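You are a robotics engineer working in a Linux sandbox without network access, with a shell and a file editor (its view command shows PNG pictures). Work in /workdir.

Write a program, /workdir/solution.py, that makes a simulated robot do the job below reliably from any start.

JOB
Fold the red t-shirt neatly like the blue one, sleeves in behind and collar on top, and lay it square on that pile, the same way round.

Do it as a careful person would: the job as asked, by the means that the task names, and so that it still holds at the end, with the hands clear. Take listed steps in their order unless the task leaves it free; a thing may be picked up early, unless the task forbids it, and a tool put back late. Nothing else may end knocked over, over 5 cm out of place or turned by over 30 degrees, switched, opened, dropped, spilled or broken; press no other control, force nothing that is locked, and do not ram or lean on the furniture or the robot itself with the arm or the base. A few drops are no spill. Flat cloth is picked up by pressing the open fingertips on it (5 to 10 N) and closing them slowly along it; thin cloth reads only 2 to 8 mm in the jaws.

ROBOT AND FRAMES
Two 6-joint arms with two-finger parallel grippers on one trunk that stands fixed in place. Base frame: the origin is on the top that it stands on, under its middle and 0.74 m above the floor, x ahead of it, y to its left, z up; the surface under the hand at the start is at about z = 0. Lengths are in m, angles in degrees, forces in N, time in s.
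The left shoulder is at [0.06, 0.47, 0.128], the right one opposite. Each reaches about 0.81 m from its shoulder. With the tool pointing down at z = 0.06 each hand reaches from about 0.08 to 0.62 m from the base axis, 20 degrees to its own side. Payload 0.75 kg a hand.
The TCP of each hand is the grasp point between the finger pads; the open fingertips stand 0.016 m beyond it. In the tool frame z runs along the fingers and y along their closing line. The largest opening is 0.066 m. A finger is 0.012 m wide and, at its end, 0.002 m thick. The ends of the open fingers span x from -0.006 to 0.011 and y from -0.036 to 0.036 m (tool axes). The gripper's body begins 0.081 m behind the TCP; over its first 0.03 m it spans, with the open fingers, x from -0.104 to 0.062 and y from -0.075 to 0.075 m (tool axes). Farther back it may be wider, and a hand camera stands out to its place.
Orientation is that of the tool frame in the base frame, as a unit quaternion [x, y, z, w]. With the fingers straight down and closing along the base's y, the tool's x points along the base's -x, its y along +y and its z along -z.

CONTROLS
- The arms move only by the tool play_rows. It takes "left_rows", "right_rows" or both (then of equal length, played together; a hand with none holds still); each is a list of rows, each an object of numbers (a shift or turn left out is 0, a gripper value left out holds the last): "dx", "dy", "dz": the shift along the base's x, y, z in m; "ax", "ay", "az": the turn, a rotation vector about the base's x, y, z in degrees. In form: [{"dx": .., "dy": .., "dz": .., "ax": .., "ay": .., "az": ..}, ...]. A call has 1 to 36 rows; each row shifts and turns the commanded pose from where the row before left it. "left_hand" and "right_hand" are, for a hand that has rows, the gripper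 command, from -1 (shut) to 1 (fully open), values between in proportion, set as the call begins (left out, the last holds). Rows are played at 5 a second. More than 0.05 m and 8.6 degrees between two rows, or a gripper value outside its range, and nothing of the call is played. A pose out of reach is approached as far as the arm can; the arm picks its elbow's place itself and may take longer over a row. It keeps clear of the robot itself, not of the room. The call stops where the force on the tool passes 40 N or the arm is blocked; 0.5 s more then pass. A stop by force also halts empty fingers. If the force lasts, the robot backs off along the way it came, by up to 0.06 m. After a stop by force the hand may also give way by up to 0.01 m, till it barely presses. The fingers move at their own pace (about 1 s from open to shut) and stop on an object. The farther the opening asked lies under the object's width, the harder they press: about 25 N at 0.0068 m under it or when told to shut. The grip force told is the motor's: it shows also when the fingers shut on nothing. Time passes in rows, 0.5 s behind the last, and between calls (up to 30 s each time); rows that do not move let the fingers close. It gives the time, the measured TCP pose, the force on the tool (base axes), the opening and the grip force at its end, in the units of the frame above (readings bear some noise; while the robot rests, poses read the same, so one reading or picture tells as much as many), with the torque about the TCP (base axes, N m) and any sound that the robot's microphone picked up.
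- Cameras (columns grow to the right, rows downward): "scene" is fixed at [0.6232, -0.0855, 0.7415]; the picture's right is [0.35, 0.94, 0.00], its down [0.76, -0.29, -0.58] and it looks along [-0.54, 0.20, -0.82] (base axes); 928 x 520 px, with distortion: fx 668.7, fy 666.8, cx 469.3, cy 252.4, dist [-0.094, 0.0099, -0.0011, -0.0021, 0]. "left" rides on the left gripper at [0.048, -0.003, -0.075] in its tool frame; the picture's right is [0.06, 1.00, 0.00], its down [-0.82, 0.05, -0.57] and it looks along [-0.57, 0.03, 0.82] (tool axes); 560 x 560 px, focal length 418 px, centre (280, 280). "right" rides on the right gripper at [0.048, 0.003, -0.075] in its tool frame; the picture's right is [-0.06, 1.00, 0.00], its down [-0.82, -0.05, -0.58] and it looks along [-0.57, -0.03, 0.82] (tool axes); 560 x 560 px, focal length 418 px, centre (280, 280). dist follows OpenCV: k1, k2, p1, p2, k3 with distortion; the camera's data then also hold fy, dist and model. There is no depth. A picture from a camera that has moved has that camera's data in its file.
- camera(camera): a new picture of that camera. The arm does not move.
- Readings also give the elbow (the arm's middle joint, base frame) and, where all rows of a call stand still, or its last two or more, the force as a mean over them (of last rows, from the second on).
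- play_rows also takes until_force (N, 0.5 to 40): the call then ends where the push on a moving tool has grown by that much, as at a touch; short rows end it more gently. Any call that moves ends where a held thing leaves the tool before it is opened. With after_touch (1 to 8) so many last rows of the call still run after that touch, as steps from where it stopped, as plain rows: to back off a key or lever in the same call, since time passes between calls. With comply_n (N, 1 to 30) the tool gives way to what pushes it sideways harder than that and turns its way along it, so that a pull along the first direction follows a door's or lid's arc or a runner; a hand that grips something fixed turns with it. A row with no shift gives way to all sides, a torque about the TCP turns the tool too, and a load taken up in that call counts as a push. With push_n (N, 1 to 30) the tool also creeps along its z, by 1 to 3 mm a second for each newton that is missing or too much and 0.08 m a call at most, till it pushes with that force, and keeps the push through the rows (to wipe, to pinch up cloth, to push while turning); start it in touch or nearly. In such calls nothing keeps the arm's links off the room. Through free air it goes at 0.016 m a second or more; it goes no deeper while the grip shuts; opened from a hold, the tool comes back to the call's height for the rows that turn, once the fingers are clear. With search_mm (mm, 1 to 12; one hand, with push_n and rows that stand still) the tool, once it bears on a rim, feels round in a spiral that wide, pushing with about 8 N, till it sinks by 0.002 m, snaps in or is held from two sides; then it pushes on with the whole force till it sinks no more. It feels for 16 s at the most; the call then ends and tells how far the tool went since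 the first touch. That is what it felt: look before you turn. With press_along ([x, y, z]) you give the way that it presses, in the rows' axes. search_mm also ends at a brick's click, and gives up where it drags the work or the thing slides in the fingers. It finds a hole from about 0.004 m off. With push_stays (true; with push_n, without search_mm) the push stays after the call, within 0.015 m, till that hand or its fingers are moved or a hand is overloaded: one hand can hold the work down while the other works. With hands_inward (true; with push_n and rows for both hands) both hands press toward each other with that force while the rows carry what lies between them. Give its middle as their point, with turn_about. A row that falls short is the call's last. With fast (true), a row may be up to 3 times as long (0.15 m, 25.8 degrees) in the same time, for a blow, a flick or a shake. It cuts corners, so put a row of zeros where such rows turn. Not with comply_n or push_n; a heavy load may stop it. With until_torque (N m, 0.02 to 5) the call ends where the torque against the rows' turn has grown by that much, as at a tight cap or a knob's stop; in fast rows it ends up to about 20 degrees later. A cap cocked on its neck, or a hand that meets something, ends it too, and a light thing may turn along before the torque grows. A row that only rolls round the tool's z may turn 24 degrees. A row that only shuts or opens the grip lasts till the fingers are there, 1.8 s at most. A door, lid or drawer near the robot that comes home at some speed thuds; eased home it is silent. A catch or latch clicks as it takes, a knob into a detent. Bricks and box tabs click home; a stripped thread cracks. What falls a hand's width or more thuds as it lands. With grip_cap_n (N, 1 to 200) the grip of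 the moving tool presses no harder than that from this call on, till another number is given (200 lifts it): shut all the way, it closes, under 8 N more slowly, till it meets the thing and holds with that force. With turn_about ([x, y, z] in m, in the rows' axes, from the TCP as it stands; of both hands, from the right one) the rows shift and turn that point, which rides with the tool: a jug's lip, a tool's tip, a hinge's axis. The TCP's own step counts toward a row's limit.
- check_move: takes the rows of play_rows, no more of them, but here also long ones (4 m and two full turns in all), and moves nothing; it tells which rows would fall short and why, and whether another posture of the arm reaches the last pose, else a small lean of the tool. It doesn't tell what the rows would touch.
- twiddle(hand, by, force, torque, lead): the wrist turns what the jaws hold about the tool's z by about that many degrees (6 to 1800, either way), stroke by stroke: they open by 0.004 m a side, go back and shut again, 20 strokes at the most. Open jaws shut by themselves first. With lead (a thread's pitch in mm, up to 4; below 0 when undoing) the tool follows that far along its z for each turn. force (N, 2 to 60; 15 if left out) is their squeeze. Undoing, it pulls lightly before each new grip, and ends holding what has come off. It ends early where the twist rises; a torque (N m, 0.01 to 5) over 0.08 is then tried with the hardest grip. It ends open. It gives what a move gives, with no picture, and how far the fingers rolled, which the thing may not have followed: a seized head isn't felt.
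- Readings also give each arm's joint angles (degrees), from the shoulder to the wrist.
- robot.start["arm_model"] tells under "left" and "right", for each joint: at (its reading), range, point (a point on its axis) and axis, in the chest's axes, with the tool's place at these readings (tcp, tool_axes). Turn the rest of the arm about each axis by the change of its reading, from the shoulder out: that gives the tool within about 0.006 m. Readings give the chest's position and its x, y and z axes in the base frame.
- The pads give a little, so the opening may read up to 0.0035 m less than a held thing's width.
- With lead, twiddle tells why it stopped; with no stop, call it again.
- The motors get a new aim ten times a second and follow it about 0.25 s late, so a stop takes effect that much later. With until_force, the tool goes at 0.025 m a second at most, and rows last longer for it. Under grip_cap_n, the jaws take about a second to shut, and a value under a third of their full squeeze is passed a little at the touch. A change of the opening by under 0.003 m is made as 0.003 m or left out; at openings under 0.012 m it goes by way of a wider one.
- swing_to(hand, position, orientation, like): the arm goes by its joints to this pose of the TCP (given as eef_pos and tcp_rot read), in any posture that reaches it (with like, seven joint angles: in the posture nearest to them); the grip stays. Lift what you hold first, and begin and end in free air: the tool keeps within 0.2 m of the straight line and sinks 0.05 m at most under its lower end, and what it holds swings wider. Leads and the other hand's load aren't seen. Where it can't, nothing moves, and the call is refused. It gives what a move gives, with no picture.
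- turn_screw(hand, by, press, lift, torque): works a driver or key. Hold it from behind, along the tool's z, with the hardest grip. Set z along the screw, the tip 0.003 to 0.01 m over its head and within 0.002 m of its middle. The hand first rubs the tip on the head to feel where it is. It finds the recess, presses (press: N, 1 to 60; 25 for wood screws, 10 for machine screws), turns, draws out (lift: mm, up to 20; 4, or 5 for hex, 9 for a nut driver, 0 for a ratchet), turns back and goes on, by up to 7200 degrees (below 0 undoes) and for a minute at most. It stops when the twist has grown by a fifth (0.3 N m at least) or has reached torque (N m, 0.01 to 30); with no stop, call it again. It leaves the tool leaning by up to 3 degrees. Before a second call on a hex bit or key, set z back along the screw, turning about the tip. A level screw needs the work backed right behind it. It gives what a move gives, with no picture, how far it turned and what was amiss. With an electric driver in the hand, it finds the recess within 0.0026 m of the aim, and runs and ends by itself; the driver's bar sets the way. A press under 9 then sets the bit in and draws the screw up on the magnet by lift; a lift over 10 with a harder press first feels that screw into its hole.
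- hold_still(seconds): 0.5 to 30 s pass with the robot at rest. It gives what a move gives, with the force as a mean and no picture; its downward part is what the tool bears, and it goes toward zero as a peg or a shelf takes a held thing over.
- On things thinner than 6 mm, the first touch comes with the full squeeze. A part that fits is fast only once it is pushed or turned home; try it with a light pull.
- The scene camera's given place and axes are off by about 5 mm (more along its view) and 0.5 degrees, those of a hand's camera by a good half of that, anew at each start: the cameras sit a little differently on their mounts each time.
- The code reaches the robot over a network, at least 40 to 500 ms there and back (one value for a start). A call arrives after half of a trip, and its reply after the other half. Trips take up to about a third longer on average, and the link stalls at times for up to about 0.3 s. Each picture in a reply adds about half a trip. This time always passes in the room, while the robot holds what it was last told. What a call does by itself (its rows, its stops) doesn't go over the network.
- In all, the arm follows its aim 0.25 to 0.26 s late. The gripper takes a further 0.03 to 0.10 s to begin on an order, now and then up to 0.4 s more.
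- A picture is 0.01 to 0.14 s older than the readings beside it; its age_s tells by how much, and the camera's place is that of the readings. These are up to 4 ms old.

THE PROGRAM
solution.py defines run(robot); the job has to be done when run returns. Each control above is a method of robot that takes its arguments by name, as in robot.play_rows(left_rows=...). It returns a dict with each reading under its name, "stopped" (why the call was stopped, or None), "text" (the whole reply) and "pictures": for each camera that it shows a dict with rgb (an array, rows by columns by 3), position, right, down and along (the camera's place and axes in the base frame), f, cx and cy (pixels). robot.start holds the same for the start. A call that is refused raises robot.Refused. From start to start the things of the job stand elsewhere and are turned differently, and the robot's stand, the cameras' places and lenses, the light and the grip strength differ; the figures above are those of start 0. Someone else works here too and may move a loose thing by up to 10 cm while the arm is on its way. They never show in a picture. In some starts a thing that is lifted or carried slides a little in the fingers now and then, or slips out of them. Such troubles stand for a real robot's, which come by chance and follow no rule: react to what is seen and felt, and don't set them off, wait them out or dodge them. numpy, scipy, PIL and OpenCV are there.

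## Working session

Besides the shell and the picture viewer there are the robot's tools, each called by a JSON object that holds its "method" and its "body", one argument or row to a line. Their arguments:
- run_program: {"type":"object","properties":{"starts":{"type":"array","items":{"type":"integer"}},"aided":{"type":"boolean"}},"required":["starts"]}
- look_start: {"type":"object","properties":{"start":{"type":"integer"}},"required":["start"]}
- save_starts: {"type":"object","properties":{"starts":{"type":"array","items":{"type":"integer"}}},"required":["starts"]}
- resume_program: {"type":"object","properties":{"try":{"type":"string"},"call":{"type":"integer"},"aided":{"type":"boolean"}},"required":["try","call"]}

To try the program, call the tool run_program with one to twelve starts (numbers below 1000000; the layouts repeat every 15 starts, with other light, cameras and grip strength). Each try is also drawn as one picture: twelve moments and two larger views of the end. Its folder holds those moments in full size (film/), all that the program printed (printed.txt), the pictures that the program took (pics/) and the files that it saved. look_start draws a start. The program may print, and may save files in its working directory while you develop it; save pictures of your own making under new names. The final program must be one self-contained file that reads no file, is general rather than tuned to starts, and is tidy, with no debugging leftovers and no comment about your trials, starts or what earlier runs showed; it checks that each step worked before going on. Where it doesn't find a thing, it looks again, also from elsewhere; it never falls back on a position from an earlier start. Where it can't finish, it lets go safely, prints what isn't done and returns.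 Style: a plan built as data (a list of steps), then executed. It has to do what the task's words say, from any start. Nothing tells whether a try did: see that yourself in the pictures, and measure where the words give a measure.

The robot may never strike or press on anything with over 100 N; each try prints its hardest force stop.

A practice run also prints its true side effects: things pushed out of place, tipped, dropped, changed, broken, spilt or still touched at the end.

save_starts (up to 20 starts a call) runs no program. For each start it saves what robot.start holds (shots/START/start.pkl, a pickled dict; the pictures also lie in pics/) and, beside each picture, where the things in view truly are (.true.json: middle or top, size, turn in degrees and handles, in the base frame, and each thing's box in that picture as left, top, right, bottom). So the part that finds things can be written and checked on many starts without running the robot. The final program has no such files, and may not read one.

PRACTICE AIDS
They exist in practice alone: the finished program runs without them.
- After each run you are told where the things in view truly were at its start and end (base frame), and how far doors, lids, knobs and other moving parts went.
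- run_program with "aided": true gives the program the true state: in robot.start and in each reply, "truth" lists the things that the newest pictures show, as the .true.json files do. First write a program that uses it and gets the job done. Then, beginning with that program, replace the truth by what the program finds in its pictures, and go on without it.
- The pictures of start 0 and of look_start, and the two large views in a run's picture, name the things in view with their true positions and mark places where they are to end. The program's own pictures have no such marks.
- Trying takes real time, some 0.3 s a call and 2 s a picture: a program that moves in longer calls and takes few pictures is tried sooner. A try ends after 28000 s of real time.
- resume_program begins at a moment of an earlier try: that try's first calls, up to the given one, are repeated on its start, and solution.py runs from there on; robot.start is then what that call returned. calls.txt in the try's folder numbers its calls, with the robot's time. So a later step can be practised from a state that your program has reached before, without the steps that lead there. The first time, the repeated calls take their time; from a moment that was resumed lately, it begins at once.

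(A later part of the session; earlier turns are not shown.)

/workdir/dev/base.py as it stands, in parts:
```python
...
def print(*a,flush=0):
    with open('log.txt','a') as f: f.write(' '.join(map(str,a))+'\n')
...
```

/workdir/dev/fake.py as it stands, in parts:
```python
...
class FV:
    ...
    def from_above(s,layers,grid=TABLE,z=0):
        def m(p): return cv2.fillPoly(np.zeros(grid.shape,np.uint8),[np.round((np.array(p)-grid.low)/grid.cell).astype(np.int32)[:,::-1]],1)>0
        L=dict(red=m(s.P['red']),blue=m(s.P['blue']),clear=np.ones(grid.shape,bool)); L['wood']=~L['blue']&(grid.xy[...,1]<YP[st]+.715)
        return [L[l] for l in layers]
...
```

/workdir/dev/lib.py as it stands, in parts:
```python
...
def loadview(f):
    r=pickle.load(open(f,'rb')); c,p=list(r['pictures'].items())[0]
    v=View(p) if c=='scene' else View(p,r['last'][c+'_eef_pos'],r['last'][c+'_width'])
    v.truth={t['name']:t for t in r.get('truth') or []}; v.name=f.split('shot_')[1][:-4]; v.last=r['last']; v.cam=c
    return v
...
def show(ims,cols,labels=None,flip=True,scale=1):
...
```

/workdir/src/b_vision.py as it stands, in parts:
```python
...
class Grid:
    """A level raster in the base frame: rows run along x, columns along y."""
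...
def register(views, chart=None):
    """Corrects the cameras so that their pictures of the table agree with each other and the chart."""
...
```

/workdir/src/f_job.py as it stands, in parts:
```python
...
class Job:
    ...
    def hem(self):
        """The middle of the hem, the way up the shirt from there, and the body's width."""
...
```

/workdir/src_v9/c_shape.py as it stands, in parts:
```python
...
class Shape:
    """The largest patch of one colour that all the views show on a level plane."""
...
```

View /workdir/pics/m.png

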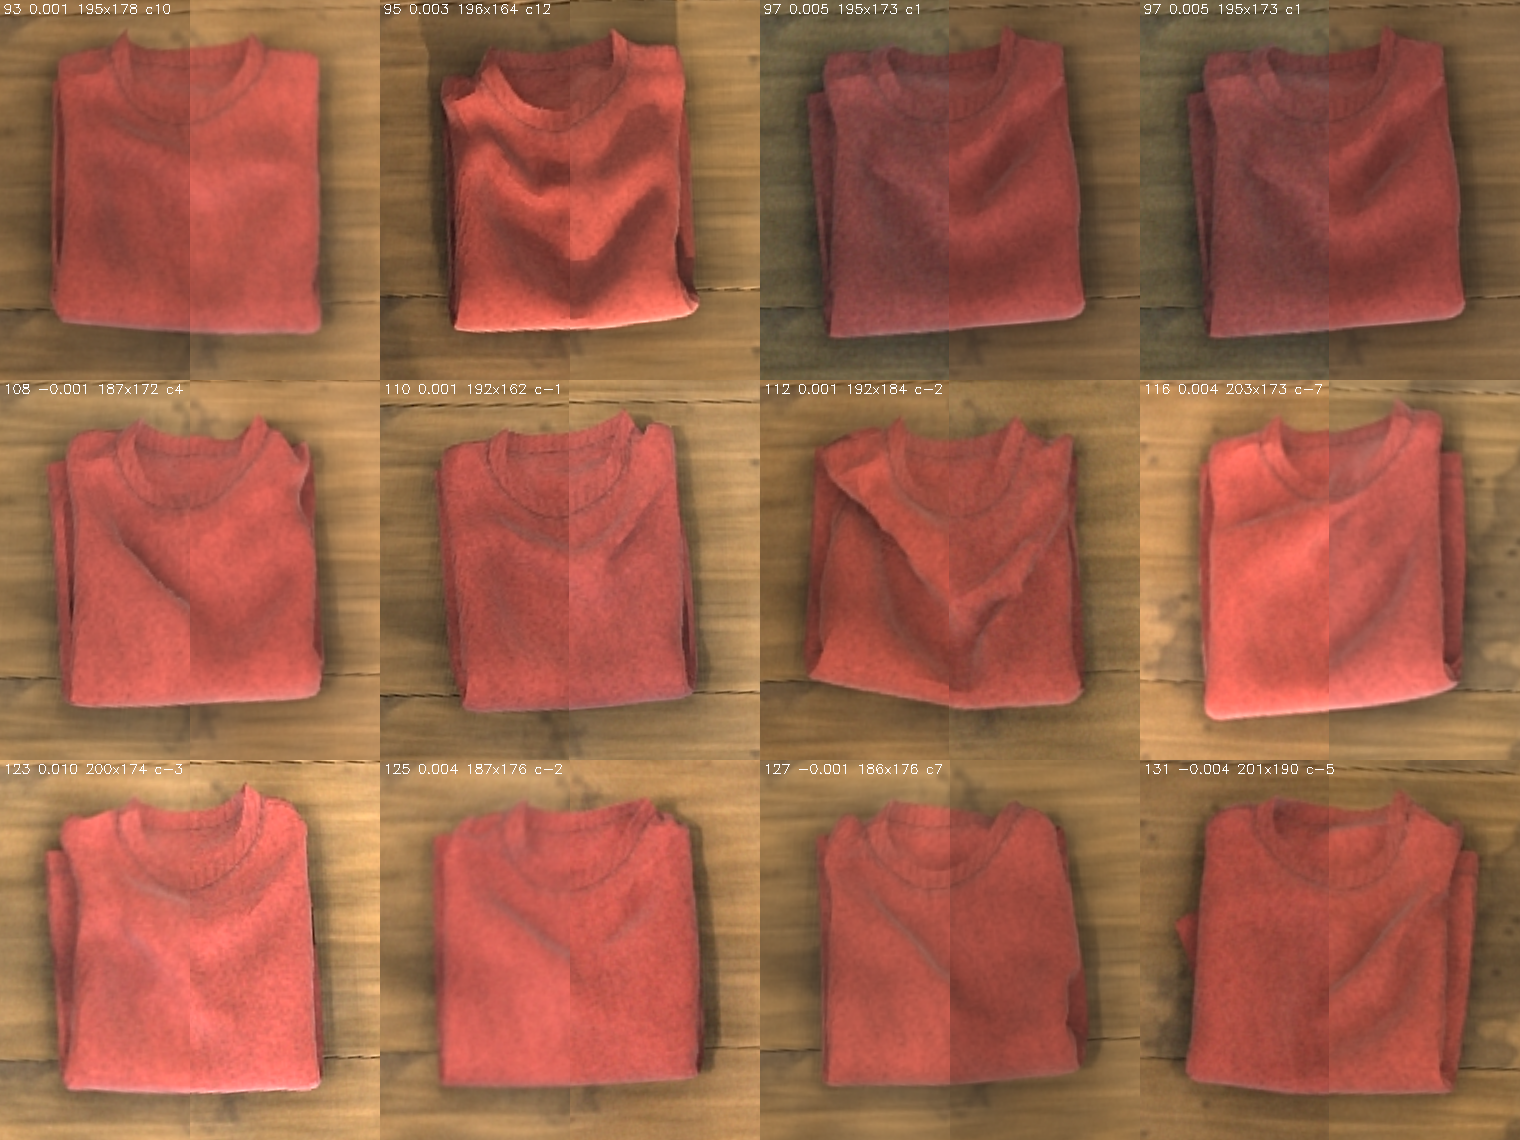

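```bash
cd /workdir/dev; grep " spread #" ../runs/029_start101/log.txt | sed -n 5,16p | cut -c1-220; grep "tips\|layflat" ../runs/029_start101/log.txt | grep -v "#\|cal\|moved" | cut -c1-120| tail -22 | grep -v " hem \["; cat > rec.py <<'E'
from lib import *
D=sys.argv[1]; ims=[];lab=[]
for f in sorted(glob.glob(f'{D}/shot_*_left_*.pkl')):
    if 'near' in f or not any(t in f for t in ('spread','layflat','survey')): continue
    g=glob.glob(f'{D}/shot_%03d_right_*.pkl'%(int(f.split('shot_')[1].split('_')[0])+1))
    if not g: continue
    W=[loadview(x) for x in (f,g[0])]; register(W); S=Shape(W,'red',.008); c=S.middle; G=Grid(c-.25,c+.25,.5/330)
    A=[v.from_above(('rgb','clear'),G,.008) for v in W]; m=((G.xy[...,1]>c[1])&A[0][1])|~A[1][1]
    ims.append(np.where(m[...,None],A[0][0],A[1][0])*1.3); lab.append(W[0].name+' %.2f %.2f'%tuple(c))
show(ims[:20],5,lab[:20])
E
python3 rec.py ../runs/029_start101
```

```text
[81] spread #16 t25 l [0.337 0.309 0.006] [-68   7 -24] e [-1  0  0] F [1 0 4] w44.8 r [0.409 0.14  0.016] [88 -3 49] e [ 1  2 -1] F [2 1 7] w45.2 
[98] spread #17 t26 l [0.337 0.309 0.006] [-68   7 -25] e [ 0 -1  0] F [ 0  2 10] w44.8 r [0.41  0.14  0.015] [88 -3 50] e [0 1 0] F [3 1 8] w45.2 
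[185] spread #18 t32 l [0.334 0.306 0.006] [-69   7 -25] e [-3 -3  0] F [-2  0 12] w7.2 r [0.408 0.141 0.015] [88 -3 50] e [-1  1  0] F [-1 -1  7] w4.2 
[261] spread #19 t35 l [0.255 0.346 0.306] [-90  -3 -30] e [ 4  2 -4] F [0 0 1] w3.4 r [ 0.249 -0.07   0.301] [70 -2 31] e [  4   1 -14] F [0 0 2] w0.0 stopped in row 14 (right hand): the held thing left the tool; the co
[276] spread #20 t37 r [ 0.249 -0.069  0.302] [70 -2 31] e [0 0 0] F [0 0 1] w65.7 
[285] spread #21 t38 r [ 0.249 -0.069  0.302] [70 -2 31] e [0 0 0] F [-1  0  1] w65.7 
[308] spread #22 t40 r [ 0.324 -0.291  0.326] [-3  9  2] e [-1  4 -3] F [ 0  0 -3] w65.7 
[372] spread #23 t44 l [0.541 0.331 0.579] [-90  72 -22] e [ 3 -4 -8] F [-5  2 -7] w3.0 
[449] spread #24 t49 l [ 0.176 -0.034  0.02 ] [-89   0   3] e [-2 11  6] F [0 8 3] w3.0 
[495] spread #25 t51 l [ 0.177 -0.037  0.019] [-89   0   3] e [ 1 -2 -1] F [ 2 -4  1] w39.9 
[514] spread #26 t52 l [ 0.176 -0.037  0.08 ] [-89  -1   5] e [  0  -1 -19] F [ 0 -2 -2] w39.9 
[526] spread #27 t56 l [0.284 0.111 0.477] [ 87  -2 -48] e [ 6 -9 11] F [-1  0 -3] w66.1 r [ 0.207 -0.083  0.486] [-90   5  73] e [5 0 1] F [3 3 4] w65.7 
[1570] spread tips drawn by a tip 0.359 0.043
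[1852] spread tips drawn by a tip 0.342 0.047
[2074] spread tips drawn by a tip 0.362 0.045
[2346] spread tips stretched 0.305 0.047
[2600] spread tips drawn by a tip 0.374 0.042
[2826] spread tips stretched 0.374 0.079
[3038] layflat begin
[3202] layflat SETBACK the hem does not lie straight 
[3205] layflat begin
[3205] layflat SETBACK the hem does not lie straight 
[3206] spread tips anyhow 0.393 0.095
```

View /workdir/pics/m.png

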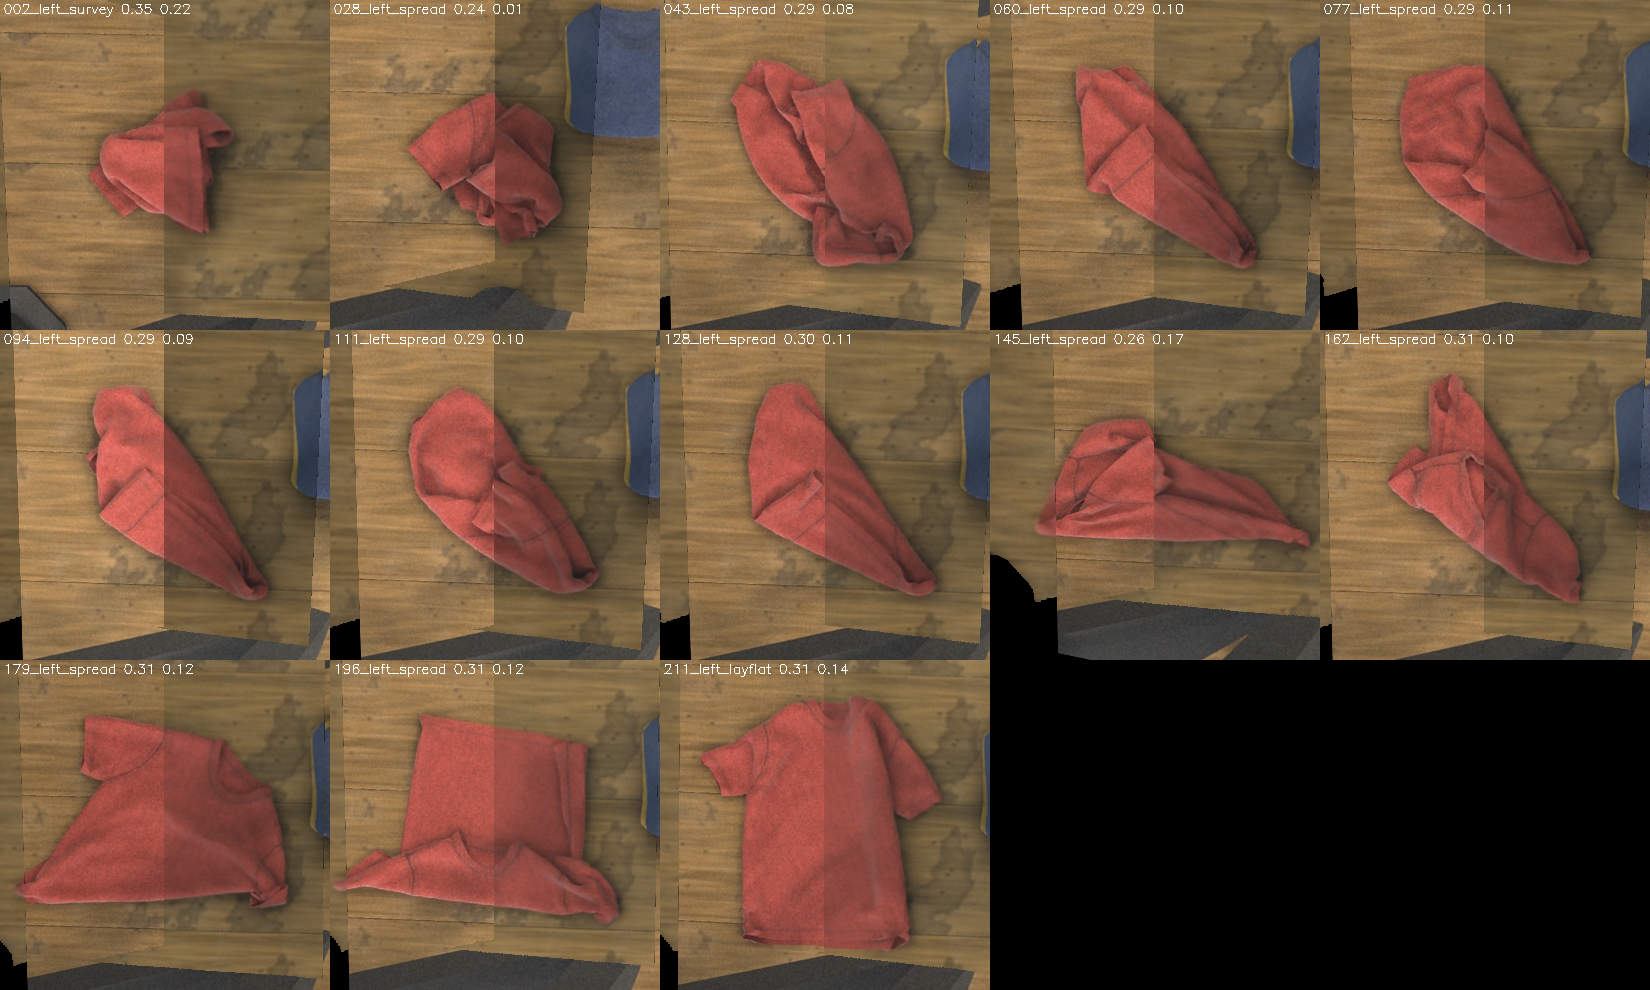

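```bash
cd /workdir/dev; cat > st.py <<'E'
from lib import *
import re
o=[]
for D in sorted(glob.glob('/workdir/runs/02[3579]_*')):
    P=[];hem=None
    for l in open(D+'/log.txt'):
        if ' spread #' in l and ' l [' in l and ' r [' in l:
            m=re.findall(r' [lr] \[(.*?)\] \[(.*?)\] e \[(.*?)\] F \[(.*?)\] w([\d.]+)',l); p=[np.array(' '.join(x).split(),float) for x in m]
            if max(p[0][-1],p[1][-1])<15: P.append(p)
        if ' spread hem ' in l: hem=re.search(r'\] \[.*?\] ([\d.]+) ([\d.]+)',l).groups(); break
        if 'SETBACK' in l and 'spread' in l: hem=('slip','');break
    a,b=P[0],P[1]; c=P[-1]
    o.append('%s sp%3.0f F%3.0f w %3.1f>%3.1f>%3.1f %3.1f>%3.1f>%3.1f %s %s'%(D.split('/')[-1].replace('_start',':')[1:],1000*np.linalg.norm(b[0][:2]-b[1][:2]),b[1][10]-b[0][10],a[0][-1],b[0][-1],c[0][-1],a[1][-1],b[1][-1],c[1][-1],hem[0][-4:],hem[1][-3:]))
for i in range(0,len(o),2): print(' | '.join(o[i:i+2]))
E
python3 st.py; for f in ../runs/0[12]*/log.txt; do n=$(grep -c "spread tips" $f); if [ $n -gt 1 ]; then echo -n "$(echo $f | cut -d/ -f3): "; grep "spread tips\|foldfirstside begin" $f | awk '{ if ($2=="spread") printf "%s%s ", substr($4,1,1), substr($(NF-1),3,2); else printf "OK " }'; echo; fi; done | tail -22
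```

```text
014_start26: a19 OK a19 d27 d38 s43 OK 
018_start40: a20 a18 OK 
018_start41: a19 OK a15 d26 d30 d31 d30 d42 
018_start56: a19 OK a16 d31 d28 d23 
020_start17: a14 d38 d37 s42 OK 
020_start19: a15 a14 a14 d37 d40 s41 OK 
020_start41: a19 OK a20 d29 d36 s34 s32 s31 s29 d32 d30 
023_start64: a19 a36 d34 d26 d30 d30 d37 s36 s35 s33 d34 d25 d41 OK 
023_start68: a20 OK a14 a14 a13 d26 d33 d35 d35 d35 d40 s39 OK 
029_start101: a19 a21 d34 d34 d32 d35 d34 d36 s30 d37 s37 a39 Traceback (most recent call last):
  File "/workdir/dev/st.py", line 12, in <module>
    a,b=P[0],P[1]; c=P[-1]
        ~^^^
IndexError: list index out of range
```

```bash
cd /workdir/dev; sed -i "s/if 'SETBACK' in l and 'spread' in l:/if 'SETBACK' in l and 'spread' in l and len(P)>1:/" st.py; python3 st.py; grep -h "spread SETBACK" ../runs/02[3579]*/log.txt | grep -v "hem does" | cut -c1-120
```

```text
23:60 sp420 F  6 w 3.5>3.5>3.5 3.2>2.9>2.9 .004 290 | 23:61 sp420 F  7 w 3.6>3.5>3.5 5.5>2.3>2.3 .003 283
23:62 sp418 F  7 w 3.1>3.1>3.1 2.2>2.2>2.2 .004 288 | 23:63 sp422 F  6 w 3.1>3.1>3.1 4.5>2.2>2.2 .004 285
23:64 sp425 F -2 w 3.4>3.4>3.4 1.8>0.4>0.4 slip  | 23:65 sp421 F  5 w 4.3>4.1>4.2 6.2>2.4>2.4 .003 287
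23:66 sp428 F  7 w 3.6>3.6>3.6 2.2>2.2>2.2 .003 286 | 23:67 sp429 F  5 w 4.0>4.0>4.0 5.0>2.2>2.2 .004 286
23:68 sp422 F  7 w 3.4>3.4>3.4 2.2>2.2>2.1 .004 283 | 23:69 sp420 F  6 w 4.6>4.6>4.6 2.3>2.3>2.3 .003 288
23:70 sp419 F  6 w 3.8>3.8>3.8 1.9>1.9>1.9 .003 287 | 23:71 sp422 F  5 w 3.6>3.6>3.6 2.6>2.4>2.4 .004 287
25:60 sp417 F  8 w 3.5>3.5>3.5 3.2>3.2>3.2 .003 290 | 25:63 sp419 F  7 w 2.8>2.8>2.8 3.9>3.1>3.1 .009 286
25:65 sp423 F  8 w 4.8>4.5>4.5 4.1>2.4>2.3 .003 287 | 25:67 sp426 F  5 w 4.0>4.0>4.0 7.2>2.2>2.2 .003 289
25:71 sp417 F  7 w 3.6>3.4>3.4 3.1>2.9>2.9 .004 287 | 25:74 sp434 F  7 w 4.0>4.0>4.0 2.4>2.4>2.4 .002 287
25:76 sp420 F  7 w 2.9>2.9>2.9 4.2>4.0>4.0 .002 292 | 25:78 sp424 F  8 w 4.5>4.2>4.2 3.8>2.2>2.2 .002 288
25:80 sp422 F  6 w 3.1>3.1>2.8 4.0>2.5>2.5 .005 288 | 25:81 sp424 F  7 w 3.2>3.2>3.2 2.3>2.3>2.3 .004 283
25:82 sp427 F  8 w 3.9>3.8>3.8 5.5>2.2>2.2 .002 288 | 25:86 sp418 F  8 w 3.2>3.2>3.2 2.3>2.3>2.3 .005 290
27:26 sp416 F  8 w 4.4>4.4>4.4 4.0>2.2>2.2 .005 290 | 27:41 sp414 F  7 w 4.7>4.3>4.3 4.7>4.3>4.3 .003 289
27:60 sp419 F  7 w 3.5>3.5>3.5 5.5>4.9>4.9 .002 292 | 27:63 sp424 F  6 w 2.8>2.8>2.8 3.1>2.8>2.8 .004 286
27:65 sp423 F  5 w 4.0>3.9>3.9 4.4>2.3>2.3 .004 287 | 27:67 sp428 F  5 w 4.3>4.3>4.3 4.7>2.2>2.2 .007 280
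27:71 sp419 F  7 w 4.1>3.8>3.8 4.1>3.8>3.8 .004 288 | 27:74 sp436 F  9 w 4.0>4.0>4.0 4.0>2.4>2.4 .003 285
27:78 sp422 F  5 w 4.5>4.5>4.5 4.2>2.2>2.2 .003 287 | 27:80 sp426 F  7 w 3.7>3.7>3.7 2.5>2.5>2.5 .005 287
27:82 sp426 F  7 w 4.1>3.9>3.9 3.8>3.2>3.2 .005 287 | 27:86 sp418 F  7 w 3.4>3.2>3.2 2.3>2.3>2.3 .004 292
29:101 sp416 F  0 w 7.2>3.4>3.4 4.2>0.0>0.0 slip  | 29:108 sp423 F  8 w 3.2>3.2>3.2 3.2>2.9>2.9 .002 289
29:110 sp424 F  7 w 5.4>5.2>5.2 2.5>2.4>2.4 .003 287 | 29:112 sp425 F  6 w 2.6>2.6>2.6 3.0>3.0>3.0 .003 288
29:116 sp410 F  6 w 3.5>3.5>3.5 3.8>3.5>3.5 .003 290 | 29:123 sp420 F  7 w 3.2>3.2>3.2 2.9>2.5>2.5 .006 289
29:125 sp420 F  5 w 3.3>3.3>3.3 3.0>2.7>2.7 .003 291 | 29:127 sp431 F  6 w 5.3>5.3>5.3 4.6>2.3>2.3 .009 282
29:131 sp415 F  6 w 4.5>4.3>4.3 2.5>2.5>2.5 .004 290 | 29:93 sp419 F  7 w 4.3>4.0>4.0 2.7>2.5>2.5 .003 288
29:95 sp416 F  6 w 4.5>4.5>4.5 2.8>2.8>2.8 .005 289 | 29:97 sp430 F  6 w 4.8>4.6>4.6 2.4>2.2>2.2 .004 289
[392] spread SETBACK stopped in row 15 (right hand): the held thing left the tool; the commanded pose is now the measure
[2213] spread SETBACK a pinch caught no cloth 
[2896] spread SETBACK something has been moved 
[2922] spread SETBACK something has been moved 
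[261] spread SETBACK stopped in row 14 (right hand): the held thing left the tool; the commanded pose is now the measure
```

```bash
cd /workdir; sed -n '/def slide(self/,/def trail/p' src/f_job.py; grep "slideaside #" runs/029_start112/log.txt | sed -n 3,14p | cut -c1-200 | sed 's/^\[[0-9]*\] slideaside//'
```

```text
    def slide(self, box, apart, goal, spin, opening):
        """Presses on the shirt to both sides of its middle and slides that to the goal, turned by spin."""
        parts = np.linspace(0, 1, 2 + int(abs(spin) / 25))
        places = box.middle + parts[:, None] * (goal - box.middle)
        for part, place in zip(parts[1:-1], places[1:-1]):  # its corners must not sweep the things beside it
            sweep = abs(turned(Y, -heading(box.up) - spin * part)) @ box[2:] / 2 + 0.035
            place[1] = self.lane(place[1], sweep, sweep)
        route = [{} for _ in parts]
        for hand, arm in between_hands(apart, -apart).items():
            yaw = heading(goal + turned(arm, spin) - SHOULDER[hand][:2]) - spin
            for part, place, poses in zip(parts, places, route):
                poses[hand] = pinch_pose(hand, place + turned(arm, spin * part), yaw + spin * part)
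        route = [kept_apart(poses) for poses in route]
        shirt, self.shirt = self.shirt, None
        self.approach(shirt, route[0], opening)
        self.arms.rub(route, 4)
        self.up, self.whereabouts = turned(self.up, spin), goal

    def trail(self, hand):
 #123 t206 l [ 0.427 -0.01   0.015] [-48   6 -26] e [ 0 -1  4] F [0 0 3] w20.1 r [ 0.422 -0.117  0.009] [35  1 13] e [1 1 2] F [0 0 6] w20.1 
 #124 t208 l [ 0.427 -0.011  0.014] [-48   6 -26] e [ 0  0 -1] F [0 0 4] w20.1 r [ 0.421 -0.117  0.008] [35  1 13] e [ 0  0 -1] F [ 0 -1  6] w20.1 
 #125 t211 l [ 0.532 -0.057  0.012] [-45  25 -31] e [-10  -7  -1] F [-6  6  6] w20.1 r [ 0.535 -0.153  0.008] [38  1  0] e [-8  7 -3] F [-10  -3   6] w20.1 
 #126 t214 l [0.31  0.131 0.473] [ 75   5 -75] e [14 -1 -7] F [ 1 -2  0] w66.0 r [ 0.368 -0.189  0.454] [-77   7  57] e [14 -5 -6] F [4 1 4] w65.3 
```

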